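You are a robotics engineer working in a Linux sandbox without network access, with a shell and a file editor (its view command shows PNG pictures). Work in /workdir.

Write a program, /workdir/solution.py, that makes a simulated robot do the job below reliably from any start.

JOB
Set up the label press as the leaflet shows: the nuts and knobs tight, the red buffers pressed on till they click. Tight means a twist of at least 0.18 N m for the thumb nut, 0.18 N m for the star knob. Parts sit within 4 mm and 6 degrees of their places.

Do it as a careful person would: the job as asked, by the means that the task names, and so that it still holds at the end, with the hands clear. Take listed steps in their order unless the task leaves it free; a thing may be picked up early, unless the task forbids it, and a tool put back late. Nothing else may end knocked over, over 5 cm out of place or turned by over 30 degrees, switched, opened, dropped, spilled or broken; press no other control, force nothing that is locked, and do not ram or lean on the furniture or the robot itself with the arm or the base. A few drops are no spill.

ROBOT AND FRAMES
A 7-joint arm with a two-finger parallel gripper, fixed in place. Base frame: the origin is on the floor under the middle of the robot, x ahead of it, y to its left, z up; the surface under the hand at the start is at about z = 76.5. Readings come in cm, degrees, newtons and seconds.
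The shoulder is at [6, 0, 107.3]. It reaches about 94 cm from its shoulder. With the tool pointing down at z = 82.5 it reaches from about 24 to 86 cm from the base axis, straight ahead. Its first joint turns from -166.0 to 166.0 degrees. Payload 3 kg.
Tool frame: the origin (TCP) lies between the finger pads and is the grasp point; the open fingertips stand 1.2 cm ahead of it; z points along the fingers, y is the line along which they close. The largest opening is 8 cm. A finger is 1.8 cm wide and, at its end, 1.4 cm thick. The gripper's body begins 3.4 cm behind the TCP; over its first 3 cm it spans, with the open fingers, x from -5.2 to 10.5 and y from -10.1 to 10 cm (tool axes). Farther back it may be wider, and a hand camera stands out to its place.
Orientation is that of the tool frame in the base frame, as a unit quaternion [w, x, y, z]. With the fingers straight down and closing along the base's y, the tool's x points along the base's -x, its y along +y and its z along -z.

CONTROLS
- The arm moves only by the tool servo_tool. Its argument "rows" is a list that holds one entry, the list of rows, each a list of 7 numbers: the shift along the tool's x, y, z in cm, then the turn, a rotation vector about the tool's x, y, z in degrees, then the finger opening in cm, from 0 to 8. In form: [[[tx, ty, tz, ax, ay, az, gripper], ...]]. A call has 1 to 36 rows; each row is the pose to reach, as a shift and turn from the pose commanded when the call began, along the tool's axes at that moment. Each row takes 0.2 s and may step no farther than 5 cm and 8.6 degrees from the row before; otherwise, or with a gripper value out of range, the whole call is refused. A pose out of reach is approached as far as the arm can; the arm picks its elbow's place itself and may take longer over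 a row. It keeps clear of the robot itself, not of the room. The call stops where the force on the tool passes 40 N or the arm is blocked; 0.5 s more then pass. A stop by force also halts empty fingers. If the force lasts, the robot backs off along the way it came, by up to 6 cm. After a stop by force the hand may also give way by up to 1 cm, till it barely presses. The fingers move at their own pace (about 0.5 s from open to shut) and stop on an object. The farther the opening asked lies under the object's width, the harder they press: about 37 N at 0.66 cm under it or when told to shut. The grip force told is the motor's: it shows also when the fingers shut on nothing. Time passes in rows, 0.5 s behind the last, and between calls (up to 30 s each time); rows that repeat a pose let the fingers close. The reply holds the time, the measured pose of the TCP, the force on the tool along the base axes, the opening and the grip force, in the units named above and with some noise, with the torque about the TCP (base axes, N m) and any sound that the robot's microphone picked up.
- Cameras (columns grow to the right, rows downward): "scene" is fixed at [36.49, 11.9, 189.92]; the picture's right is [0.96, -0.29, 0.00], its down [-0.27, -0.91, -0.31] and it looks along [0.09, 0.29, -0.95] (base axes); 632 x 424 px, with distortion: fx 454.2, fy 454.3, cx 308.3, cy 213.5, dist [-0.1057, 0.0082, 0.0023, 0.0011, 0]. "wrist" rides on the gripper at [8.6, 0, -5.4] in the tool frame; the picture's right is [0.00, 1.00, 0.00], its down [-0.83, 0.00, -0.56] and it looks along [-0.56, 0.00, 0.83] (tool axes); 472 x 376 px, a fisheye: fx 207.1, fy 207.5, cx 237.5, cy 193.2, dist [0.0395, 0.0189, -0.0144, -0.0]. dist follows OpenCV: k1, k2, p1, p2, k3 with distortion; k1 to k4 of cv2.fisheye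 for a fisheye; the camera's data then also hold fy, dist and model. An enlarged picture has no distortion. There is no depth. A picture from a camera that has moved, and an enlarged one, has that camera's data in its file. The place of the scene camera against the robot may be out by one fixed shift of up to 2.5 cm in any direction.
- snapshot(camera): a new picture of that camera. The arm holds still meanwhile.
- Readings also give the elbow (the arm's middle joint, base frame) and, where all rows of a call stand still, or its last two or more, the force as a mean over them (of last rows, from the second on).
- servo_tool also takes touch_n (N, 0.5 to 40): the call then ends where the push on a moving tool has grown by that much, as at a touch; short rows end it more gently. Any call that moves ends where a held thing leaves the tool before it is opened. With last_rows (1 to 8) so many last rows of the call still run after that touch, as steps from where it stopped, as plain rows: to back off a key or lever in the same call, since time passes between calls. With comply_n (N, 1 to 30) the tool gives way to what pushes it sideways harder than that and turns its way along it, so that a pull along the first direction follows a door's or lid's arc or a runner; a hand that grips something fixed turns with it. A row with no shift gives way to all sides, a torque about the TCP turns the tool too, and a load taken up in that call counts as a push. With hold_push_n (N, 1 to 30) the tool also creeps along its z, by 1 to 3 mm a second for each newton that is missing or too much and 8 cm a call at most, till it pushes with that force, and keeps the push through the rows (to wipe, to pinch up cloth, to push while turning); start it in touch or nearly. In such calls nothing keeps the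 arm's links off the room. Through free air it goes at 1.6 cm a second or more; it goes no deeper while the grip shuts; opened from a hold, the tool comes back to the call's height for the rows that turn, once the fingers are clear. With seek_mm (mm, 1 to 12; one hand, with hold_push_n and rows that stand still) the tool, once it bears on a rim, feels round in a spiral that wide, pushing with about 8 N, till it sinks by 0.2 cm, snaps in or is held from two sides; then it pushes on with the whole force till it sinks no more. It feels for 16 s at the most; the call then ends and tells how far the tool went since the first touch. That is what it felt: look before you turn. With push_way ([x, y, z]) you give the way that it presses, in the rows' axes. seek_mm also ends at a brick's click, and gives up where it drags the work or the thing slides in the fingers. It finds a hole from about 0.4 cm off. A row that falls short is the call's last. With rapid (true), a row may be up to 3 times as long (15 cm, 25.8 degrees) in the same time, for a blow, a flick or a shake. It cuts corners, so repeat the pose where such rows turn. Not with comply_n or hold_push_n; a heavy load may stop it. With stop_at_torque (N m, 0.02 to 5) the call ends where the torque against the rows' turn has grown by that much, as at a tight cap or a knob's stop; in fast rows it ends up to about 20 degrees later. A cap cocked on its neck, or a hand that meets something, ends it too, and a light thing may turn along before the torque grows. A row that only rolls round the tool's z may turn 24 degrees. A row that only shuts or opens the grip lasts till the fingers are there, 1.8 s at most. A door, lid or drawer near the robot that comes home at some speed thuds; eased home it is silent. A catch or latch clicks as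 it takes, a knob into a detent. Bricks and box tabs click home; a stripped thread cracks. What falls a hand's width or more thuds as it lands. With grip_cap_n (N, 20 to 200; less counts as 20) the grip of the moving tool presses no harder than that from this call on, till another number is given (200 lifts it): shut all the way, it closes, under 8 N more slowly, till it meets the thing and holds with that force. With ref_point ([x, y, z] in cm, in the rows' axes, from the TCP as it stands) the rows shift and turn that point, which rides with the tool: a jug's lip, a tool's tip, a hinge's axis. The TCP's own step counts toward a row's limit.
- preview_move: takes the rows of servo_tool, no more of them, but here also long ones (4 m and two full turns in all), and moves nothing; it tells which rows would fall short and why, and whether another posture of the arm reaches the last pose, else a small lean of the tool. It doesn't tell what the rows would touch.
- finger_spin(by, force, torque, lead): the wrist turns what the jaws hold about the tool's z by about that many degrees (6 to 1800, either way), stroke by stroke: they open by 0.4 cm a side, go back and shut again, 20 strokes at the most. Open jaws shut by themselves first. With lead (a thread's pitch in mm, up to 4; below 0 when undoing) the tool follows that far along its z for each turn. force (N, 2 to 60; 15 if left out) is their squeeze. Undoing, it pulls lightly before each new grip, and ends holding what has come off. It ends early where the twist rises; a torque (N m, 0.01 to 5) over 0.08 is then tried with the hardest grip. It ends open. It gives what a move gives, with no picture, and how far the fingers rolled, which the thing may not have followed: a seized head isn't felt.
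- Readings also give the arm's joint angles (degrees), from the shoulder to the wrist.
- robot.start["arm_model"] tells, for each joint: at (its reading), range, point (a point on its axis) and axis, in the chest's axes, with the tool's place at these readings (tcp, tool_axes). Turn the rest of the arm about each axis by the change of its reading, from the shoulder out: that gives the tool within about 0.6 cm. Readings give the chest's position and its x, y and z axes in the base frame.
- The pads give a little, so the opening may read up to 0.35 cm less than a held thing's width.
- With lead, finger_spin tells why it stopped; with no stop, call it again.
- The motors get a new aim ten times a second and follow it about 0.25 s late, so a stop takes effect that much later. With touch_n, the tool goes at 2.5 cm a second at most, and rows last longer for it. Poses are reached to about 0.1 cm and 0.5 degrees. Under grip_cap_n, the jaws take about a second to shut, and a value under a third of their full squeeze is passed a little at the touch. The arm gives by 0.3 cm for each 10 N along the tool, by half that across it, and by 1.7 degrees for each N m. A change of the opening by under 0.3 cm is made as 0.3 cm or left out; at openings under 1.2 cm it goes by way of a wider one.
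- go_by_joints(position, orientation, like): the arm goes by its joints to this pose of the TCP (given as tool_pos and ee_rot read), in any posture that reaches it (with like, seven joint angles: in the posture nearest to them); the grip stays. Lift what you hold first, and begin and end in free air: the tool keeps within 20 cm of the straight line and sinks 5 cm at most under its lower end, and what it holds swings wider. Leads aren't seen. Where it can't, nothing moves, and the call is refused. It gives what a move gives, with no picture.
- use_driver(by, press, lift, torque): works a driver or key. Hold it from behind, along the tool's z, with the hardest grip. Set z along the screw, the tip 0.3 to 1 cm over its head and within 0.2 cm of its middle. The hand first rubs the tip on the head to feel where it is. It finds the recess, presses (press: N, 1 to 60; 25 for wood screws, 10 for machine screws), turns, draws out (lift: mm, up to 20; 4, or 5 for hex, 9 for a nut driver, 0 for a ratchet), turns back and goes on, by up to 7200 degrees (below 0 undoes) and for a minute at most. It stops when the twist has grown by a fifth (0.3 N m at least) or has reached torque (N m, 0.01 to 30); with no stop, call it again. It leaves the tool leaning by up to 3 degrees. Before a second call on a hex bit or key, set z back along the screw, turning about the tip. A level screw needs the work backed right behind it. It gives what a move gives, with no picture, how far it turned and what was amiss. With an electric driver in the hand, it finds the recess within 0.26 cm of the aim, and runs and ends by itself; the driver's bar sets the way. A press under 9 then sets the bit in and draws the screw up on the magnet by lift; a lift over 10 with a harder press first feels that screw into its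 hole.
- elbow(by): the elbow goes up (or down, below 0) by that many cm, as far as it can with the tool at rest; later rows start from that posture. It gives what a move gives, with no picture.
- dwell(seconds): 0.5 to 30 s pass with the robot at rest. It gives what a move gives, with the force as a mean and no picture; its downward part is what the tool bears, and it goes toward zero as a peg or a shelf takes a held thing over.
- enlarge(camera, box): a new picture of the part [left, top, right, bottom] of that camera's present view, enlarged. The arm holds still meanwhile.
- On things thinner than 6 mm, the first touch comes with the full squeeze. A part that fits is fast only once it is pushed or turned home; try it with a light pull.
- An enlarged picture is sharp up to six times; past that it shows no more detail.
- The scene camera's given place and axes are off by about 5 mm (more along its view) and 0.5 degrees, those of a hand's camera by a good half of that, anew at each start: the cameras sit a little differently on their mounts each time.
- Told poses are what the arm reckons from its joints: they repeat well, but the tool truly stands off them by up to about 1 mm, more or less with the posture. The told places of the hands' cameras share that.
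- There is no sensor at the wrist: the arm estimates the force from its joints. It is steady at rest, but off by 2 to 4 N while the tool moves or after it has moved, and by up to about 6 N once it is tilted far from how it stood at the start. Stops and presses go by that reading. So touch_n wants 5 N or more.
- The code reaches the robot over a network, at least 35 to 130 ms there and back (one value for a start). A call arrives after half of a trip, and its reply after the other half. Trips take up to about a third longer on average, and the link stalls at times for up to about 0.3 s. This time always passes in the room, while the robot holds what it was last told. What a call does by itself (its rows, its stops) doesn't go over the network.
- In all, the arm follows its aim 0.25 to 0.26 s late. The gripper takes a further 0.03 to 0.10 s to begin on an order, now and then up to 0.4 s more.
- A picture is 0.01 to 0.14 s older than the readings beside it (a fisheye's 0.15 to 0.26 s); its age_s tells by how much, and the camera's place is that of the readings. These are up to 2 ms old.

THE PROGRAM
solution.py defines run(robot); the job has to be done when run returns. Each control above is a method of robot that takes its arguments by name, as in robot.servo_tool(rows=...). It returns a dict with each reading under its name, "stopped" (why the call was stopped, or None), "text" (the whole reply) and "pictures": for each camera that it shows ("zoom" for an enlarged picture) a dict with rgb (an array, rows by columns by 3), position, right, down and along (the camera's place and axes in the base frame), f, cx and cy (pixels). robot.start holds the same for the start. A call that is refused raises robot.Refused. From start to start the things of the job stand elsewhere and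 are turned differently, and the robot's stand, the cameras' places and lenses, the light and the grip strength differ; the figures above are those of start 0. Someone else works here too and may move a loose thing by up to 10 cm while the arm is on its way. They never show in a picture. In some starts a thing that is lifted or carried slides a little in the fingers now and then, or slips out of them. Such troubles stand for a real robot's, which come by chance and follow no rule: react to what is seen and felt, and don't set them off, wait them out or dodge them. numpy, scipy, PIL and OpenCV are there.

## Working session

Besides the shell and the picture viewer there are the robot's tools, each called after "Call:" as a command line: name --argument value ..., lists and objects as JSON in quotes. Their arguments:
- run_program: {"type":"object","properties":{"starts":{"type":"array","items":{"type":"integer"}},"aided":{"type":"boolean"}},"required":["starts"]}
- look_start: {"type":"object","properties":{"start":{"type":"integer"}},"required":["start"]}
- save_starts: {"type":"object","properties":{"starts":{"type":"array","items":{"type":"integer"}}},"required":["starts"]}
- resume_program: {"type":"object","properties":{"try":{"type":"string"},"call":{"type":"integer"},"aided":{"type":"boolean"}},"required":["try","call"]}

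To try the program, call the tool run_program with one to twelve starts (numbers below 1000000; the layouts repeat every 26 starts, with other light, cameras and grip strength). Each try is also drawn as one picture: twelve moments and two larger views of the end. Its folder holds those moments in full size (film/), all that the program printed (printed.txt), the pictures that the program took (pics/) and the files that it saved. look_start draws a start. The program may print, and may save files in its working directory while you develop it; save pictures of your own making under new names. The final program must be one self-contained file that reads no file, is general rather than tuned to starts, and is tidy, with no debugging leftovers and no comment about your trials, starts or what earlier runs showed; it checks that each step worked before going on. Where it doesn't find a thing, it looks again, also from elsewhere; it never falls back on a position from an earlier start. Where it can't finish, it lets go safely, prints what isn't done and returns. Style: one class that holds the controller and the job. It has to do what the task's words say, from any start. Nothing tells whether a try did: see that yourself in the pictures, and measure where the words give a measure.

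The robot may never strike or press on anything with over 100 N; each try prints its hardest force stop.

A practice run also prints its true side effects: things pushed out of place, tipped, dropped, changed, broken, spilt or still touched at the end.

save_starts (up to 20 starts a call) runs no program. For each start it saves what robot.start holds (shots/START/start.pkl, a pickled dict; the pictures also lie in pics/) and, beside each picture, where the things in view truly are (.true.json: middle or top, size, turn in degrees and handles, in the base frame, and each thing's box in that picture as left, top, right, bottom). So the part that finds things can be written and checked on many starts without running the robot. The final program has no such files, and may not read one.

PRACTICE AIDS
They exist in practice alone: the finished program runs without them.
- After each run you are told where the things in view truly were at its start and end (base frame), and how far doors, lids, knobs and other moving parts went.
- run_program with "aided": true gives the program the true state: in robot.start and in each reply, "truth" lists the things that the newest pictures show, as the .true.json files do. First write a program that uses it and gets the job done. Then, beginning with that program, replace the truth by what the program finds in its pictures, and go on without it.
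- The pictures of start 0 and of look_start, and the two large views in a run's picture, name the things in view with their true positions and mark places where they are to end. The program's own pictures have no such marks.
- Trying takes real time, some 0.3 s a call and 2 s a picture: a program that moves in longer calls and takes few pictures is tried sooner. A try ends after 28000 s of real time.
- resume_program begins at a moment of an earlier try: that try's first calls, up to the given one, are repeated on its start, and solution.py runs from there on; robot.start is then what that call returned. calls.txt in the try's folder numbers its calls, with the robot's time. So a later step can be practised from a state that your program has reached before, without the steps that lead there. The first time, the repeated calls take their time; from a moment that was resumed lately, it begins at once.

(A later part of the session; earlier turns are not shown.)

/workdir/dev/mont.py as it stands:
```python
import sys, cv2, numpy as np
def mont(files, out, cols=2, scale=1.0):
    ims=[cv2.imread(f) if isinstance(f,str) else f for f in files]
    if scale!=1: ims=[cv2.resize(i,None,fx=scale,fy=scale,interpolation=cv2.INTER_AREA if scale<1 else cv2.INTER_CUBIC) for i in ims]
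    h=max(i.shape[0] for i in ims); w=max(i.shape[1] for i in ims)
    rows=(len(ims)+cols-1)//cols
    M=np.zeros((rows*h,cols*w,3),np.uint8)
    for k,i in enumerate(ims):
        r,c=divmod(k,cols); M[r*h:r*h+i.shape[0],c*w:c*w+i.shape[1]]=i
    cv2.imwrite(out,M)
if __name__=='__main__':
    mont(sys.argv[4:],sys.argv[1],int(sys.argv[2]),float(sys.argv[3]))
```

Call:
run_program --starts '[1]' --aided true

```text
start 1: the program ran to its end; ended at 57 s after 20 calls; force stops 0; side effects: none; picture: runs/018_start1/film.png
truly, at the start (base frame, cm): bearing block middle [78.0, 37.8, 76.0], turned 52.0 degrees; bearing strap middle [55.4, 6.9, 75.0], turned 58.0 degrees; guide peg middle [44.1, 17.9, 77.2], turned -166.0 degrees; bearing block middle [47.7, 23.2, 76.0], turned -155.0 degrees; bearing strap middle [71.3, 9.0, 75.0], turned -73.0 degrees; guide peg middle [67.8, 23.1, 77.2], turned 166.0 degrees; hinge arm middle [6.2, 62.4, 76.4], turned -45.0 degrees; label platen middle [57.6, 15.2, 75.3], turned -50.0 degrees; label screen middle [17.9, 82.2, 75.3], turned 156.0 degrees; screen clamp middle [3.6, 53.1, 75.0], turned -45.0 degrees; label squeegee middle [70.0, 40.8, 77.2], turned -136.0 degrees; sealed ink pot middle [81.7, 13.2, 76.6], turned 162.0 degrees; thumb nut middle [31.5, 21.2, 75.2], turned 147.0 degrees; rubber buffer middle [68.4, 3.6, 75.4], turned -146.0 degrees; thumb nut middle [64.3, 0.4, 75.2], turned -111.0 degrees; rubber buffer middle [54.6, 29.7, 75.4], turned 86.0 degrees
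truly, at the end (base frame, cm): bearing block middle [78.0, 37.8, 76.0], turned 52.0 degrees; bearing strap middle [55.4, 6.9, 75.0], turned 58.0 degrees; guide peg middle [44.1, 17.9, 77.2], turned -166.0 degrees; bearing block middle [47.7, 23.2, 76.0], turned -155.0 degrees; bearing strap middle [71.3, 9.0, 75.0], turned -73.0 degrees; guide peg middle [67.8, 23.1, 77.2], turned 166.0 degrees; hinge arm middle [6.2, 62.4, 76.4], turned -45.0 degrees; label platen middle [57.6, 15.2, 75.3], turned -50.0 degrees; label screen middle [17.9, 82.2, 75.3], turned 156.0 degrees; screen clamp middle [3.6, 53.1, 75.0], turned -45.0 degrees; label squeegee middle [70.0, 40.8, 77.2], turned -136.0 degrees; sealed ink pot middle [81.7, 13.2, 76.6], turned 162.0 degrees; thumb nut middle [31.5, 21.2, 75.2], turned 147.0 degrees; rubber buffer middle [68.4, 3.6, 75.4], turned -146.0 degrees; thumb nut middle [64.3, 0.4, 75.2], turned -111.0 degrees; rubber buffer middle [54.6, 29.7, 75.4], turned 86.0 degrees
```

```bash
cd /workdir; cat $(ls -d runs/*_start1 | tail -1)/out.txt | cut -c1-600
```

```text
{'stopped': None, 'every row is in reach': '', 'truth': [{'name': 'bearing block', 'centre': [78.0, 37.8, 76.0], 'size': [2.2, 6.2, 3.0], 'yaw': 52.0, 'tilt': 0, 'foot_top_z': [74.5, 77.5]}, {'name': 'bearing strap', 'centre': [55.4, 6.9, 75.0], 'size': [2.2, 6.2, 1.0], 'yaw': 58.0, 'tilt': 0, 'foot_top_z': [74.5, 75.5]}, {'name': 'guide peg', 'centre': [44.1, 17.9, 77.2], 'size': [1.5, 1.5, 5.4], 'yaw': -166.0, 'tilt': 0, 'foot_top_z': [74.5, 79.9]}, {'name': 'bearing block', 'centre': [47.7, 23.2, 76.0], 'size': [2.2, 6.2, 3.0], 'yaw': -155.0, 'tilt': 0, 'foot_top_z': [74.5, 77.5]}, {'name':
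CASE 55 75 90 68 reach True overbend -29 roll 74 | every row is in reach
    J [86.2, 30.6, 7.9, 112.7, -65.3, 85.4, -33.6] [6.38, 23.19, 130.29]
    back [52.4, 16.0, 22.4, 127.0, -9.6, 38.7, -83.5]
CASE 65 15 90 68 reach True overbend -27 roll 76 | every row is in reach
    J [53.1, 47.8, -28.7, 91.6, -45.9, 74.3, -50.6] [26.07, 20.21, 123.2]
    back [17.9, 28.9, -3.2, 104.4, 2.6, 46.5, -92.1]
CASE 62 80 120 68 reach True overbend 4 roll 85 | every row is in reach
    J [92.7, 27.7, 0.5, 117.9, -90.4, 62.4, -37.9] [4.89, 22.01, 131.39]
    back [57.0, 26.9, 24.6, 111.1, -15.7, 45.3, -109.9]
CASE 48 0 30 68 reach True overbend -62 roll 37 | every row is in reach
    J [21.4, 42.9, -14.8, 91.1, -14.4, 110.4, -22.3] [32.3, 8.0, 125.0]
    back [13.7, 5.3, -13.5, 141.2, 1.8, 33.7, -31.2]
CASE 55 80 -60 68 reach True overbend -50 roll -61 | every row is in reach
    J [38.4, 48.1, 32.9, 91.6, 24.6, 94.4, 43.1] [25.29, 21.0, 123.2]
    back [56.6, 15.9, 23.5, 127.0, -10.6, 38.8, 67.6]
CASE 56 85 180 68 reach False overbend 68 roll 180 | would fall short: row 13, 14, 15, 16, 17, 18, 19, 20, 22 (row 13: the arm would meet the robot's body; short by 0.1 cm and 99.0 degrees; no clear posture reaches the last pose from here; it does with the tool turned by [1.0, 6.0, 14.0] degrees about the base axes)
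CASE 80 10 180 55 reach False overbend 20 roll 180 | every row is in reach
CASE 65 10 90 80 reach True overbend -21 roll 75 | every row is in reach
    J [40.1, 50.9, -16.2, 86.3, -60.1, 87.7, -44.8] [30.11, 17.19, 121.11]
    back [1.6, 29.2, 9.3, 104.2, -6.6, 46.9, -85.9]
```

```bash
cd /workdir; cut -c1-200 runs/017_start36/out.txt | grep -B5 -A5 "met something"; grep -n "touch_n': 10" runs/017_start36/log.txt | head -3 | cut -c1-420; ls runs/017_start36/*pick_block*.jpg;  python3 dev/mont.py /tmp/m.png 3 0.8 runs/017_start36/*pick_block*.jpg
```

```text
   over: entry 4.60 off [0.   0.06]
   lowered: gap 0.04 off [ 0.04 -0.06] [0.  0.  0.1] F [-2.8, 0.7, 0.3] 
   placed support 0.93 [ 0.07 -0.02  0.01] [ 0.  -0.1  0.2]
STEP 1 block t 91.6 call 50 cpu 20
  pick block support 0.95 [ 0.02  0.06 -0.03] tilt 0 roll 33 w 2.2 cost 2.5
Setback: the fingers met something on their way to the block
STEP 1 block t 107.7 call 58 cpu 22
  pick block support 0.80 [ 0.05 -0.06  0.31] tilt 10 roll 119 w 6.2 cost 2.4
   width 6.18 grip 26.9 F [-0.8, 0.4, -0.4] at [-0.3   0.    1.75]
   in hand 0.95 [-0.03 -0.01  0.02  0.06 -0.29  0.32] | free 0.95 [-0.05 -0.01  0.03] [ 0.1 -0.3  0.3] 
   over: entry 4.60 off [-0.02 -0.03]
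38:38 servo_tool {'rows': 11, 'touch_n': 10} -> time: 70.8 | tool_pos: [49.64, 16.35, 76.13] | ee_rot: [0.002, -0.607, 0.794, 0.003] | force: [-2.0, 0.5, 0.7] | mean force: [-1.72, 0.46, 0.68] | torque: [-0.04, 0.01, -0.08] | width: 7.6 | grip_force: 0.1 | joint angles: [37.9, 26.5, -13.2, 140.4, 24.9, 15.0, -72.9] | joints allow a turn about the tool's z of: [220.0, -200.0]
55:55 servo_tool {'rows': 11, 'touch_n': 10} -> time: 102.9 | tool_pos: [46.45, 57.0, 77.34] | ee_rot: [-0.002, -0.695, 0.719, 0.002] | force: [-1.1, 0.0, -0.6] | torque: [-0.04, 0.03, -0.07] | width: 3.56 | grip_force: 0.1 | joint angles: [63.4, 50.6, -10.4, 88.3, 12.3, 42.4, -40.5] | joints allow a turn about the tool's z of: [180.0, -200.0] | stopped in row 9: the force on the tool changed by as much as was asked;
63:63 servo_tool {'rows': 7, 'touch_n': 10} -> time: 118.7 | tool_pos: [46.45, 58.76, 77.97] | ee_rot: [0.003, 0.996, -0.017, 0.087] | force: [-0.8, -0.6, 0.5] | mean force: [-1.0, -0.73, 0.28] | torque: [0.09, 0.11, -0.04] | width: 7.56 | grip_force: 0.1 | joint angles: [58.0, 49.8, -1.7, 89.3, -12.5, 36.5, -111.3] | joints allow a turn about the tool's z of: [260.0, -110.0]
runs/017_start36/f037_pick_block.jpg
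runs/017_start36/f054_pick_block.jpg
runs/017_start36/f062_pick_block.jpg
```

View /tmp/m.png

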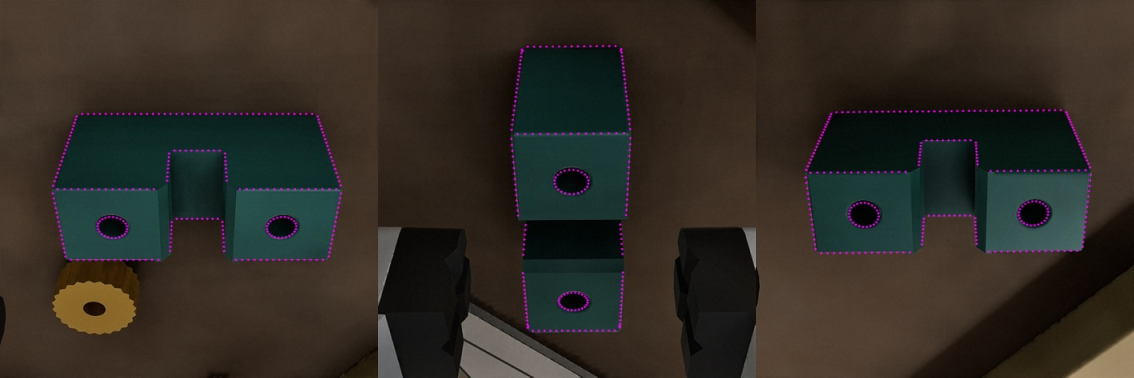

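```bash
cd /workdir; wc -l src/*.py dev/*.py; cat src/a_geo.py
```

```text
   311 src/a_geo.py
   295 src/b_models.py
   187 src/c_vision.py
   827 src/d_job.py
    61 dev/base.py
    16 dev/build.py
   148 dev/collect.py
    45 dev/colours.py
   448 dev/d_job_v1.py
    12 dev/e1.py
    22 dev/e2.py
    26 dev/e3.py
    18 dev/e4.py
    27 dev/fit_board.py
    22 dev/fit_board2.py
    48 dev/fit_parts.py
    59 dev/fitdims.py
   284 dev/geo.py
   107 dev/hooks.py
  1640 dev/lib.py
    12 dev/maps.py
    12 dev/mont.py
     4 dev/pick.py
    11 dev/show.py
    20 dev/t1.py
    14 dev/t2.py
    12 dev/t3.py
    14 dev/t4.py
    18 dev/t5.py
    15 dev/t6.py
     7 dev/t7.py
    10 dev/t8.py
    56 dev/testplan.py
    54 dev/testrec.py
    39 dev/util.py
    25 dev/view0.py
    20 dev/x1.py
    14 dev/x2.py
    37 dev/x3.py
    20 dev/x4.py
    17 dev/x5.py
  5034 total
import contextlib
import functools
import itertools
from types import SimpleNamespace as Record

import cv2
import numpy as np
from scipy.spatial import ConvexHull
from scipy.spatial.transform import Rotation

# ---------------------------------------------------------------- frames
# Lengths are in cm and angles in degrees. A pose is a 4 x 4 matrix.


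def pose(shift=(0, 0, 0), turn=(0, 0, 0)):
    out = np.eye(4)
    out[:3, :3] = Rotation.from_rotvec(turn, degrees=True).as_matrix()
    out[:3, 3] = shift
    return out


def upright(x, y, z, yaw=0.0):
    return pose((x, y, z), (0, 0, yaw))


def inverse(T):
    out = np.eye(4)
    out[:3, :3] = T[:3, :3].T
    out[:3, 3] = -T[:3, :3].T @ T[:3, 3]
    return out


def about(point, turn):
    """The motion that turns things about a point."""
    return pose(point, turn) @ pose(-np.asarray(point))


def turned_only(T):
    out = T.copy()
    out[:3, 3] = 0
    return out


def apply(T, points):
    return np.asarray(points, float) @ T[:3, :3].T + T[:3, 3]


def turn_of(T):
    return Rotation.from_matrix(T[:3, :3]).as_rotvec(degrees=True)


def unit(v):
    v = np.asarray(v, float)
    return v / np.maximum(np.linalg.norm(v, axis=-1, keepdims=True), 1e-9)


def heading(v):
    return float(np.degrees(np.arctan2(v[1], v[0])))


def wrap(angle, period=360.0):
    return (angle + period / 2) % period - period / 2


# ---------------------------------------------------------------- cameras

GAMMA = 2.2


def make_view(picture):
    """A picture with its camera: T is the camera's pose (right, down, along)."""
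    axes = np.array([picture["right"], picture["down"], picture["along"]], float).T
    u, _, vt = np.linalg.svd(axes)
    T = np.eye(4)
    T[:3, :3], T[:3, 3] = u @ vt, picture["position"]
    light = cv2.GaussianBlur(picture["rgb"].astype(np.float32) ** GAMMA, (0, 0), 0.7)
    return Record(rgb=picture["rgb"], light=light, T=T, hand=[], lens=picture.get("model"), dist=picture.get("dist"),
                  f=np.array([picture["f"], picture.get("fy", picture["f"])]),
                  c=np.array([picture["cx"], picture["cy"]]))


def to_pixels(view, v):
    """Pixels of points given in the camera's axes."""
    if view.lens == "fisheye":
        r = np.maximum(np.hypot(v[..., 0], v[..., 1]), 1e-9)
        a = np.arctan2(r, v[..., 2])
        bent = np.where(a < 1.09, a * np.polyval([*view.dist[::-1], 1.0], a * a), 3.0)
        return view.c + view.f * v[..., :2] * (bent / r)[..., None]
    xy = v[..., :2] / np.maximum(v[..., 2:], 1e-3)
    if view.lens == "radial":
        k1, k2, p1, p2, k3 = view.dist
        x, y = xy[..., 0], xy[..., 1]
        r2 = x * x + y * y
        gain = np.where(r2 < 1.5, 1 + r2 * (k1 + r2 * (k2 + r2 * k3)), 1.0)
        xy = np.stack([x * gain + 2 * p1 * x * y + p2 * (r2 + 2 * x * x),
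                       y * gain + p1 * (r2 + 2 * y * y) + 2 * p2 * x * y], -1)
    return view.c + view.f * xy


def project(view, points):
    return to_pixels(view, apply(inverse(view.T), points))


def in_picture(view, pixels, margin=0):
    h, w = view.rgb.shape[:2]
    return ((pixels >= margin) & (pixels <= np.array([w, h]) - 1 - margin)).all(-1)


def sample(image, pixels):
    flat = np.clip(pixels, -1e4, 1e4).astype(np.float32).reshape(pixels.shape[0], -1, 2)
    out = cv2.remap(image, flat[..., 0], flat[..., 1], cv2.INTER_LINEAR, borderMode=cv2.BORDER_REPLICATE)
    return out.reshape(pixels.shape[:-1] + image.shape[2:])


# ---------------------------------------------------------------- shapes
# A shape holds points on its sharp edges (with the edges' directions), its round
# sides (whose outline depends on the eye) and the convex solids that it is made of.

SPACING = 0.15


def shape(*pieces, edges=(), sides=(), solids=()):
    return Record(edges=[*edges] + [e for p in pieces for e in p.edges],
                  sides=[*sides] + [s for p in pieces for s in p.sides],
                  solids=[*solids] + [s for p in pieces for s in p.solids])


def moved(T, item):
    R = T[:3, :3]
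    return shape(edges=[(apply(T, p), t @ R.T) for p, t in item.edges],
                 sides=[(apply(T, a), apply(T, b), ra, rb) for a, b, ra, rb in item.sides],
                 solids=[Record(corners=apply(T, s.corners), normals=s.normals @ R.T,
                                offsets=s.offsets + s.normals @ R.T @ T[:3, 3]) for s in item.solids])


def line(a, b, trim=0.12):
    a, b = np.array(a, float), np.array(b, float)
    length = np.linalg.norm(b - a)
    count = int(np.clip(length / SPACING + 0.37, 3, 40))
    points = a + np.linspace(trim, length - trim, count)[:, None] * unit(b - a)
    return shape(edges=[(points, np.tile(unit(b - a), (count, 1)))])


def loop(x, y, z, radius):
    """A level closed edge; radius is a number or a function of the angle."""
    at = radius if callable(radius) else lambda angle: radius + 0 * angle
    count = int(np.clip(2 * np.pi * at(0.0) / SPACING, 24, 60))
    angle = (np.arange(count) + 0.5) * 2 * np.pi / count

    def point(a):
        return np.column_stack([x + at(a) * np.cos(a), y + at(a) * np.sin(a), z + 0 * a])
    return shape(edges=[(point(angle), unit(point(angle + 0.01) - point(angle - 0.01)))])


def frame(xs, ys, z, trim=0.12):
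    corners = [(xs[0], ys[0], z), (xs[1], ys[0], z), (xs[1], ys[1], z), (xs[0], ys[1], z)]
    return shape(*[line(a, b, trim) for a, b in zip(corners, corners[1:] + corners[:1])])


def solid(corners):
    """The convex body round some points, without marked edges."""
    corners = np.array(corners, float)
    faces = np.unique(ConvexHull(corners).equations.round(6) + 0.0, axis=0)
    return shape(solids=[Record(corners=corners, normals=faces[:, :3], offsets=-faces[:, 3])])


def brick(xs, ys, zs):
    return solid(list(itertools.product(xs, ys, zs)))


def box(xs, ys, zs, trim=0.12):
    posts = [line((x, y, zs[0]), (x, y, zs[1])) for x in xs for y in ys] if trim < 0.3 else []
    return shape(brick(xs, ys, zs), frame(xs, ys, zs[0], trim), frame(xs, ys, zs[1], trim), *posts)


def cushion(xs, ys, zs, radius):
    """A box with rounded edges."""
    core = [np.array(c) for c in itertools.product(*[(a + radius, b - radius) for a, b in (xs, ys, zs)])]
    sides = [(a, b, radius, radius) for a, b in itertools.combinations(core, 2) if (a != b).sum() == 1]
    return shape(solid([c + radius * way for c in core for way in (*np.eye(3), *-np.eye(3))]), sides=sides)


def drum(x, y, zs, radius, top=None):
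    """An upright cylinder, or a cone if it has another radius at its top, without marked edges."""
    return solid([(x + r * np.cos(angle), y + r * np.sin(angle), z)
                  for r, z in zip((radius, top or radius), zs) for angle in np.arange(12) * np.pi / 6])


def rod(x, y, zs, radius, top=None):
    side = (np.array([x, y, zs[0]], float), np.array([x, y, zs[1]], float), radius, top or radius)
    return shape(drum(x, y, zs, radius, top), sides=[side])


def skin(boxes, grow, spacing):
    """Points all over the faces of some boxes."""
    out = []
    for spans in boxes:
        ticks = [np.linspace(a - grow, b + grow, int((b - a + 2 * grow) / spacing) + 2) for a, b in spans]
        grid = np.stack(np.meshgrid(*ticks, indexing="ij"), -1)
        inner = np.zeros(grid.shape[:3], bool)
        inner[1:-1, 1:-1, 1:-1] = True
        out.append(grid[~inner])
    return np.vstack(out)


def body_points(item):
    """Points all over a shape's convex pieces."""
    out = []
    for s in item.solids:
        points = skin([list(zip(s.corners.min(0), s.corners.max(0)))], 0, 0.3)
        out += [s.corners, points[(points @ s.normals.T < s.offsets + 0.02).all(1)]]
    return np.vstack(out)


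def outline(item, eye):
    """Points and directions of all edges of a shape, for an eye given in the shape's frame."""
    points, tangents = [p for p, _ in item.edges], [t for _, t in item.edges]
    for a, b, ra, rb in item.sides:
        axis, length = unit(b - a), np.linalg.norm(b - a)
        away = (eye - a) - ((eye - a) @ axis) * axis
        lean = (ra + (rb - ra) * ((eye - a) @ axis) / length) / max(np.linalg.norm(away), 1e-6)
        if abs(lean) < 0.95:
            share = np.linspace(0.08, 0.92, int(np.clip(length / SPACING + 0.37, 3, 20)))[:, None]
            for sign in (1, -1):
                out = lean * unit(away) + sign * np.sqrt(1 - lean ** 2) * np.cross(axis, unit(away))
                points.append((a + ra * out) * (1 - share) + (b + rb * out) * share)
                tangents.append(np.tile(unit(b - a + (rb - ra) * out), (len(share), 1)))
    return np.vstack(points), np.vstack(tangents)


def hidden(points, eye, solids, grow):
    """Which points lie behind or inside the solids, each grown by that much."""
    out = np.zeros(len(points), bool)
    rays = eye - points
    for s in solids:
        gap, rate = s.offsets + grow - points @ s.normals.T, rays @ s.normals.T
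        reach = gap / np.where(np.abs(rate) < 1e-9, 1e-9, rate)
        enter = np.where(rate <= -1e-9, reach, 0).max(1).clip(0)
        out |= enter < np.where(rate > -1e-9, reach, 1).min(1).clip(None, 1)
    return out


# ---------------------------------------------------------------- fitting shapes to pictures


def find_edges(view, item, T, reach, screens=()):
    """Looks for the visible edges of a shape at pose T within reach (cm) of where they should be."""
    eye = apply(inverse(T), view.T[:3, 3])
    points, tangents = outline(item, eye)
    world = apply(T, points)
    pixels = project(view, world)
    seen = in_picture(view, pixels, 4) & ~hidden(points, eye, item.solids, -0.02)
    seen &= ~hidden(world, view.T[:3, 3], screens, 0.08)
    along = project(view, apply(T, points + 0.01 * tangents)) - pixels
    scale = view.f[0] / apply(inverse(view.T), world)[:, 2].clip(1)
    index = np.flatnonzero(seen & (np.linalg.norm(along, axis=1) > 0.002 * scale))
    along, pixels, scale = unit(along[index]), pixels[index], scale[index]
    across = along[:, ::-1] * (1, -1)
    found = Record(view=view, index=index, points=points[index], across=across, scale=scale,
                   pixels=pixels, strength=np.zeros(len(index)))
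    if len(index) == 0:
        return found
    span = np.clip(reach * scale, 2.0, 60.0)
    steps = np.arange(-np.ceil(span.max()) - 2, np.ceil(span.max()) + 2.1, 0.5)
    grid = (pixels[:, None, None] + steps[None, :, None, None] * across[:, None, None]
            + np.array([-2.0, -1.0, 0.0, 1.0, 2.0])[None, None, :, None] * along[:, None, None])
    light = sample(view.light, grid).mean(2)
    slope, contrast = (np.linalg.norm(p[:, 4:] - p[:, :-4], axis=2) for p in (light, np.sqrt(light ** (1 / GAMMA) + 8)))
    steps = steps[2:-2]
    peak = (slope >= np.roll(slope, 1, 1)) & (slope >= np.roll(slope, -1, 1)) & (np.abs(steps) <= span[:, None])
    merit = peak * np.minimum(contrast, 2.0 + 0.1 * contrast) * np.exp(-(steps / span[:, None]) ** 2)
    best, rows = merit.argmax(1).clip(1, len(steps) - 2), np.arange(len(index))
    left, middle, right = (slope[rows, best + k] for k in (-1, 0, 1))
    offset = steps[best] + 0.25 * np.clip((left - right) / np.minimum(left - 2 * middle + right, -1e-6), -1, 1)
    found.pixels = pixels + offset[:, None] * across
    found.strength = np.where(merit[rows, best] > 0, np.clip((contrast[rows, best] - 0.3) / 0.9, 0, 1), 0)
    return found


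def fit(views, item, T, spread, reaches, axes=np.eye(3), screens=(), mount_spread=None):
    """Fits the pose of a shape to its edges in pictures, and with mount_spread the camera's mount too.

    spread says how far the pose may be off: shifts along the axes, then turns about them.
    The result's support is the share of the visible edges that were found in their place.
    """
    sigma = np.maximum(np.r_[spread, np.zeros(6) if mount_spread is None else mount_spread], 1e-5)
    start, cameras, x = T, [view.T for view in views], np.zeros(12)
    for reach in reaches:
        normal, pull, found, total = np.diag(sigma ** -2.0), -x / sigma ** 2, 0.0, 0
        for view in views:
            edges = find_edges(view, item, T, reach, [*screens, *view.hand])
            world = apply(T, edges.points)
            local = apply(inverse(view.T), world)
            misses = [((to_pixels(view, local + step) - edges.pixels) * edges.across).sum(1) / edges.scale
                      for step in np.vstack([np.zeros(3), 1e-3 * np.eye(3)])]
            miss, slope = misses[0], (np.array(misses[1:]) - misses[0]).T / 1e-3
            outward = slope @ view.T[:3, :3].T
            rates = np.hstack([outward @ axes, np.radians(np.cross(world - T[:3, 3], outward)) @ axes,
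                               -slope, -np.radians(np.cross(local, slope))])
            weight = edges.strength / (1 + (miss / np.maximum(reach / 2, 0.8 / edges.scale)) ** 2) ** 2
            weight *= 10 / max(len(miss), 40) / (0.015 ** 2 + (0.25 / edges.scale) ** 2)
            normal += (rates.T * weight) @ rates
            pull -= (rates.T * weight) @ miss
            found += edges.strength @ (np.abs(miss) < 0.04 + 0.7 / edges.scale)
            total += len(miss)
        x += np.linalg.solve(normal, pull)
        T = pose(start[:3, 3] + axes @ x[:3], axes @ x[3:6]) @ turned_only(start)
        if mount_spread is not None:
            for view, camera in zip(views, cameras):
                view.T = camera @ pose(x[6:9], x[9:])
    return Record(T=T, support=found / max(total, 1), found=found, change=x[:6], mount=pose(x[6:9], x[9:]))
```

```bash
cd /workdir; cat src/b_models.py
```

```text
# ---------------------------------------------------------------- the press and its parts
# The board's frame lies in the middle of its top, with x along it and y toward the hinge.
# A part's frame lies in the middle of its underside.

BOARD_THICKNESS = 2.0
SIDES = (1, -1)


def span(half, middle=0.0):
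    return middle - half, middle + half


def pin(x, y, zs, radius, tip, chamfer):
    return shape(rod(x, y, (zs[0], zs[1] - chamfer), radius), loop(x, y, zs[1], tip))


def holes(places, z, radius):
    return shape(*[loop(x, y, z, radius) for x, y in places])


def disc(zs, radius):
    return shape(rod(0, 0, zs, radius), loop(0, 0, zs[0], radius), loop(0, 0, zs[1], radius))


def board_shape():
    pieces = [brick(span(18.46), span(13.46), (-BOARD_THICKNESS, 0)), frame(span(18.46), span(13.46), 0, 1.2),
              box(span(4.97), (3.43, 4.59), (0, 1.15)),
              drum(-15.2, -3, (0, 0.91), 2.59), loop(-15.2, -3, 0.91, 2.59), loop(-15.2, -3, 0.91, 2.12)]
    for s in SIDES:
        pieces += [holes([(16.79 * s, 11.77), (16.79 * s, -11.81)], 0.12, 0.685), loop(10.84 * s, -6.02, 0, 0.44),
                   pin(8.5 * s, 11.4, (0, 4.65), 0.3, 0.25, 0.05), pin(8.5 * s, 7.6, (0, 3.8), 0.3, 0.17, 0.12),
                   pin(4.3 * s, -3, (0, 1.1), 0.4, 0.277, 0.12), pin(7 * s, -10.5, (0, 0.9), 0.3, 0.175, 0.12),
                   box(span(0.445, 15.2 + 0.855 * s), span(4.8, -3), (0, 1.6))]
    return shape(*pieces)


def block_shape():
    pieces = [brick(span(1.1), span(3.1), (0, 1.58)), frame(span(1.1), span(3.1), 0),
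              holes([(0, 1.9), (0, -1.9)], 3.0, 0.33)]
    for s in SIDES:
        pieces += [brick(span(1.1), (0.65 * s, 3.1 * s), (0, 2.96)), line((-1.1, 3.1 * s, 2.96), (1.1, 3.1 * s, 2.96)),
                   line((1.1 * s, -0.65, 1.58), (1.1 * s, 0.65, 1.58))]
        for x in span(1.1):
            pieces += [line((x, 0.8 * s, 2.96), (x, 3.1 * s, 2.96)), line((x, 3.1 * s, 0), (x, 3.1 * s, 2.96)),
                       line((x, 0.65 * s, 1.58), (x, 0.65 * s, 2.8))]
    return shape(*pieces)


def arm_shape():
    lying = pose((0, 2.8, 0.9), (0, 90, 0))
    pieces = [box(span(7.27), (1.55, 3.85), (0, 1.8)), brick(span(6), (-3.82, 1.55), (0, 0.56))]
    pieces += [line((-6, -3.82, z), (6, -3.82, z)) for z in (0, 0.56)]
    for s in SIDES:
        pieces += [moved(lying, shape(rod(0, 0, sorted((7.27 * s, 10 * s)), 0.5), loop(0, 0, 10 * s, 0.5))),
                   pin(3.5 * s, -2.2, (0.56, 3.8), 0.3, 0.25, 0.05)]
        pieces += [line((6 * s, -3.82, z), (6 * s, 1.55, z)) for z in (0, 0.56)]
    return shape(*pieces)


def screen_shape():
    bars = [brick(span(10), ys, (0, 1.55)) for ys in ((-8.6, -6.62), (6.38, 8.6))]
    bars += [brick((8 * s, 10 * s), span(8.6), (0, 1.55)) for s in SIDES]
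    return shape(*bars, brick(span(8), (-6.62, 6.38), (0, 0.08)), frame(span(10), span(8.6), 0),
                 frame(span(10), span(8.6), 1.55), frame(span(8), (-6.62, 6.38), 1.55),
                 frame(span(7.02), (-5.69, 5.47), 0.08), holes([(3.5, 7.5), (-3.5, 7.5)], 1.58, 0.335))


def knob_shape():
    def lobes(angle):
        return 1.37 + 0.133 * np.cos(5 * angle)
    return shape(drum(0, 0, (0.55, 1.75), 1.3), loop(0, 0, 1.75, lobes), loop(0, 0, 0.55, lobes),
                 loop(0, 0, 1.75, 0.33), loop(0, 0, 0, 0.33), disc((0, 0.55), 0.9))


def slab(half_x, half_y, height, places, radius, trim=0.12):
    return shape(box(span(half_x), span(half_y), (0, height), trim), holes(places, height, radius),
                 holes(places, 0, radius))


def leaflet_shape(low, high):
    """A level slice of the leaflet's wedge; its frame lies in the middle of its front foot."""
    corners = [(21 * s, y, z) for s in SIDES for z in (low, high) for y in (0.51 * z, 19.3 - 0.21 * z)]
    return shape(solid(corners), *[line(corners[i], corners[j]) for i, j in ((0, 4), (0, 1), (0, 2), (4, 5), (4, 6))])


def grip(point, across, width, depth, cost=0.0):
    """A place to take a thing: the fingers close along across (None: any way square to its axis) on that width.

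    The faces that they meet reach as far as depth round the point.
    """
    return Record(point=np.array(point, float), across=across, width=width, depth=depth, cost=cost)


def kind(name, item, colours, period, falls=(), grips=(), bulk=None):
    """A kind of thing. It looks the same every period degrees (0: round) and may lie turned by each of falls.

    It is looked for by the colours before the comma and may show those behind it too.
    """
    corners = np.vstack([s.corners for s in item.solids])
    middle = (corners.min(0) + corners.max(0)) / 2
    rests = []
    for turn in [(0, 0, 0), *falls]:
        turned = pose(turn=turn) @ pose(-middle)
        rests.append(Record(T=pose((0, 0, -apply(turned, corners)[:, 2].min())) @ turned,
                            period=period if np.linalg.norm(turn) in (0, 180) else 360))
    return Record(name=name, shape=item, solids=(bulk or item).solids, period=period, rests=rests, grips=grips,
                  key=colours.split(",")[0].split(), colours=colours.replace(",", "").split(), corners=corners,
                  middle=middle, size=np.ptp(corners, axis=0), points=body_points(item) if grips else None)


X, Y, Z = np.eye(3)
OVER, ON_X, ON_Y = (180, 0, 0), (0, 90, 0), (90, 0, 0)
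BOARD = kind("board", board_shape(), "board", 180)
BOARD_RIM = frame(span(18.46), span(13.46), 0, 1.2)
STAND = kind("stand", box(span(8.5), span(1.8), (0, 1.85)), "wood, brown", 180)
LEAFLET = kind("leaflet", leaflet_shape(0, 5), "white, grey board wood teal blue", 360,
               bulk=shape(*[leaflet_shape(z, z + 2.2) for z in np.arange(0, 26, 2.2)]))
PARTS = {part.name: part for part in (
    kind("screen", screen_shape(), "blue, wood yellow board", 360, (),
         [grip((0, 7.49, 0.8), Y, 2.2, 0.8), grip((0, -7.61, 0.8), Y, 2.0, 0.8, 6)]
         + [grip((9 * s, y, 0.8), X, 2.0, 0.8, 6 + abs(y) / 4) for s in SIDES for y in (0, -4, 4)]),
    kind("arm", arm_shape(), "teal, white grey", 360, (OVER,),
         [grip((x, 2.7, 1.0), Y, 2.3, 0.85, abs(x)) for x in (0, 3, -3)]),
    kind("platen", slab(5.5, 2.8, 1.56, [(4.3, 0), (-4.3, 0)], 0.44, 0.6), "white, grey", 180, (ON_Y,),
         [grip((x, 0, 0.8), Y, 5.6, 0.8, abs(x)) for x in (0, 2.5, -2.5, 4.6, -4.6)]),
    kind("clamp", slab(5.5, 1.0, 0.98, [(3.5, 0), (-3.5, 0)], 0.33), "white, grey", 180, (ON_Y,),
         [grip((x, 0, 0.5), Y, 2.0, 0.55, abs(x)) for x in (0, 3, -3, 4.8, -4.8)]),
    kind("squeegee", shape(cushion(span(4), span(0.89), (2.05, 5.42), 0.44), box(span(4), span(0.28), (0, 2.6))),
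         "brown green, wood", 180, (ON_Y,), [grip((x, 0, 4.0), Y, 1.8, 1.2, abs(x)) for x in (0, 1.5, -1.5, 3, -3)]),
    kind("block", block_shape(), "teal", 180, (OVER, ON_X, ON_Y),
         [grip((0, 0, 1.7), Y, 6.2, 1.1), grip((0, 0, 1.3), X, 2.2, 0.4, 0.5)]
         + [grip((0, y * s, 1.7), X, 2.2, 1.1, cost) for s in SIDES for y, cost in ((1.9, 1), (2.9, 7))]),
    kind("pot", shape(rod(0, 0, (0, 3.2), 1.98), loop(0, 0, 0, 1.98), disc((3.2, 4.18), 2.1)), "white blue, grey",
         0, (OVER, ON_X), [grip((0, 0, 3.2), None, 4.2, 1.0)]),
    kind("strap", slab(1.1, 3.1, 0.98, [(0, 1.9), (0, -1.9)], 0.33), "white, grey", 180, (ON_X,),
         [grip((0, 0, 0.5), Y, 6.2, 0.55), grip((0, 0, 0.5), X, 2.2, 0.55, 0.2)]
         + [grip((0, y * s, 0.5), X, 2.2, 0.55, cost) for s in SIDES for y, cost in ((1.9, 1.5), (2.9, 7))]),
    kind("peg", shape(disc((0, 1.35), 0.4), rod(0, 0, (1.35, 4.55), 0.75), rod(0, 0, (4.55, 5.4), 0.75, 0.4),
                      loop(0, 0, 1.35, 0.75), loop(0, 0, 5.4, 0.4)), "yellow", 0, (ON_X,),
         [grip((0, 0, 3.3), None, 1.5, 0.75), grip((0, 0, 4.35), None, 1.5, 0.75, 2), grip((0, 0, 2.7), Z, 5.4, 0.4, 5)]),
    kind("knob", knob_shape(), "grey", 72, (OVER, ON_X),
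         [grip((0, 0, 1.3), upright(0, 0, 0, yaw)[:3, 0], 2.8, 0.45) for yaw in range(0, 360, 72)]),
    kind("nut", shape(disc((0.5, 1.5), 1.25), disc((0, 0.5), 0.88), holes([(0, 0)], 1.5, 0.33),
                      holes([(0, 0)], 0, 0.33)), "yellow", 0, (OVER, ON_X), [grip((0, 0, 1.2), None, 2.55, 0.3)]),
    kind("buffer", shape(disc((0, 1.8), 0.8), holes([(0, 0)], 0, 0.3)), "red", 0, (OVER, ON_X),
         [grip((0, 0, 1.2), None, 1.6, 0.6)]),
)}

# The leaflet's steps: a part, what it sits on, and its place (x, y, z, yaw) in that thing's frame.
STEPS = [
    *[("block", "board", (8.5 * s, 9.5, 0, 0)) for s in SIDES],
    ("arm", "board", (0, 6.7, 1.2, 0)),
    *[("strap", "board", (8.5 * s, 9.5, 3.0, 0)) for s in SIDES],
    *[("nut", "board", (8.5 * s, 11.4, 4.0, 0)) for s in SIDES],
    ("platen", "board", (0, -3, 0, 0)),
    *[("buffer", "board", (7 * s, -10.5, 0, 0)) for s in SIDES],
    *[("peg", "board", (10.84 * s, -6.02, -1.35, 0)) for s in SIDES],
    ("screen", "arm", (0, -9.7, 0.6, 0)),
    ("clamp", "arm", (0, -2.2, 2.2, 0)),
    *[("knob", "arm", (3.5 * s, -2.2, 3.2, 0)) for s in SIDES],
    ("pot", "board", (-15.2, -3, 0, 0)),
    ("squeegee", "board", (15.2, -3, 0, 90)),
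]


# ---------------------------------------------------------------- the hand and the arm

LENS = np.array([[0, -0.8271, -0.562, 8.63], [1, 0, 0, 0], [0, -0.562, 0.8271, -5.37], [0, 0, 0, 1]])
SHOULDER = np.array([6.0, 0.0, 107.3])
UPPER_ARM, FOREARM = 32.7, 39.3
WRIST_REACH = 71.6
ROLL_SPAN = 155.0
CLEAR_SIGHT = 14.0
PICTURE_SIZE = np.array([472, 376])
PALM = np.s_[345:372, 150:320]


def hand_pose(point, yaw, tilt=0.0):
    """The tool at a point, its camera side toward yaw and raised by tilt, the fingers closing level."""
    return upright(*point, yaw) @ pose(turn=(0, -tilt, 0)) @ pose(turn=(180, 0, 0))


def hand_yaw(T):
    return heading(T[:3, 1]) + 90.0


def hand_tilt(T):
    return heading((-T[2, 2], T[2, 0]))


def hand_lean(T):
    return float(np.degrees(np.arccos(np.clip(-T[2, 2], -1, 1))))


def finger_boxes(opening):
    """The fingers from their tips back, as spans along the tool's x, y and z."""
    steps = [(-0.15, 1.45, -1.0, 1.2), (0.8, 2.0, -1.7, -0.2), (1.2, 2.6, -2.5, -1.0), (1.6, 3.2, -3.4, -1.8)]
    return [(span(0.95), sorted((s * (opening / 2 + a), s * (opening / 2 + b))), (top, tip))
            for s in SIDES for a, b, top, tip in steps]


BODY_BOXES = [(span(2.7), span(10.2), (-5.5, -3.4)), (span(3.3), span(10.2), (-10.5, -5.5)),
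              ((-5.2, -2.4), span(2.2), (-8.0, -3.4)), ((6.7, 10.6), span(1.7), (-8.5, -3.4)),
              ((3.0, 8.0), span(1.2), (-11.0, -6.0)), (span(5.0), span(5.0), (-27.0, -10.5))]


@functools.lru_cache(None)
def finger_skin(opening):
    return skin(finger_boxes(opening), 0.05, 0.35)


BODY_SKIN = np.vstack([skin(BODY_BOXES[:-1], 0.3, 0.7), skin(BODY_BOXES[-1:], 0.5, 1.5)])
HOUSING_SKIN = 6.5 * unit(skin([(span(1), span(1), span(1))], 0, 0.25))


def wrist_of(T):
    """The middle of the wrist for a tool pose, and the hand's roll against the arm (0: camera toward the base)."""
    along = T[:3, 2]
    back = T[:3, 3] - 20.7 * along
    outward = unit((back - SHOULDER) - ((back - SHOULDER) @ along) * along)
    roll = heading((-outward @ T[:3, 0], np.cross(outward, T[:3, 0]) @ along))
    return back - 8.8 * outward, wrap(roll - 45.0) + 45.0


def overbend(T, wrist):
    """By how much the hand points farther up than the forearm; the wrist bends only a little that way."""
    way = wrist - SHOULDER
    length = np.clip(np.linalg.norm(way), 10, UPPER_ARM + FOREARM - 0.1)
    opening = np.arccos((FOREARM ** 2 + length ** 2 - UPPER_ARM ** 2) / (2 * FOREARM * length))
    droop = opening - np.arctan2(way[2], np.hypot(*way[:2])) + np.radians(12.1)
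    return float(np.degrees(np.arcsin(T[:3, 2] @ (np.sin(droop) * unit(way * (1, 1, 0)) + np.cos(droop) * Z))))


def in_reach(T, slack=0.0):
    wrist, roll = wrist_of(T)
    return (26 < np.linalg.norm(wrist - SHOULDER) < WRIST_REACH + slack and abs(roll - 45) < ROLL_SPAN + 20 * slack
            and overbend(T, wrist) < 18 + 20 * slack)


def between(start, goal, pace=4.3):
    """Poses from after start to goal, pace apart at most, turning the way round that the last joint allows."""
    swing = wrap(heading(goal[:3, 3] - SHOULDER) - heading(start[:3, 3] - SHOULDER))
    rough = swing + wrist_of(goal)[1] - wrist_of(start)[1]
    turn = rough + wrap(hand_yaw(goal) - hand_yaw(start) - rough)
    rest = turn_of(inverse(pose(turn=(0, 0, turn)) @ start) @ goal)
    shift = goal[:3, 3] - start[:3, 3]
    count = int(max(np.linalg.norm(shift) / pace, (abs(turn) + np.linalg.norm(rest)) / 7.5)) + 1
    return [pose(start[:3, 3] + share * shift, (0, 0, share * turn)) @ turned_only(start) @ pose(turn=share * rest)
            for share in np.arange(1, count + 1) / count]


def raised(T, height):
    return pose((0, 0, height)) @ T


# ---------------------------------------------------------------- room to move
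# A relief is a map of the heights of everything on the table.

CELL = 0.25
MAP_CORNER = np.array([-70.0, -130.0])
MAP_SIZE = (1040, 820)


def paint(size, outlines):
    mask = np.zeros(size, np.uint8)
    for corners in outlines:
        cv2.fillConvexPoly(mask, cv2.convexHull(np.clip(16 * corners, -4e5, 4e5).astype(np.int32)), 1, shift=4)
    return mask


def disk(radius):
    return cv2.getStructuringElement(cv2.MORPH_ELLIPSE, (2 * int(radius + 0.5) + 1,) * 2)


def relief_of(things, floor):
    relief = np.full(MAP_SIZE, floor, np.float32)
    for corners in sorted((apply(t.T, s.corners) for t in things for s in t.part.solids), key=lambda c: c[:, 2].max()):
        hull = cv2.convexHull((16 * (corners[:, :2] - MAP_CORNER) / CELL).astype(np.int32))
        cv2.fillConvexPoly(relief, hull, max(floor, corners[:, 2].max()), shift=4)
    return relief


def map_cells(points):
    column, row = np.moveaxis(np.rint((points[..., :2] - MAP_CORNER) / CELL).astype(int), -1, 0)
    return row.clip(0, MAP_SIZE[0] - 1), column.clip(0, MAP_SIZE[1] - 1)


def headroom(relief, points):
    return float((points[:, 2] - relief[map_cells(points)]).min())


def hand_points(T, opening):
    return np.vstack([apply(T, finger_skin(round(opening, 1))), apply(T, BODY_SKIN), wrist_of(T)[0] + HOUSING_SKIN])
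```

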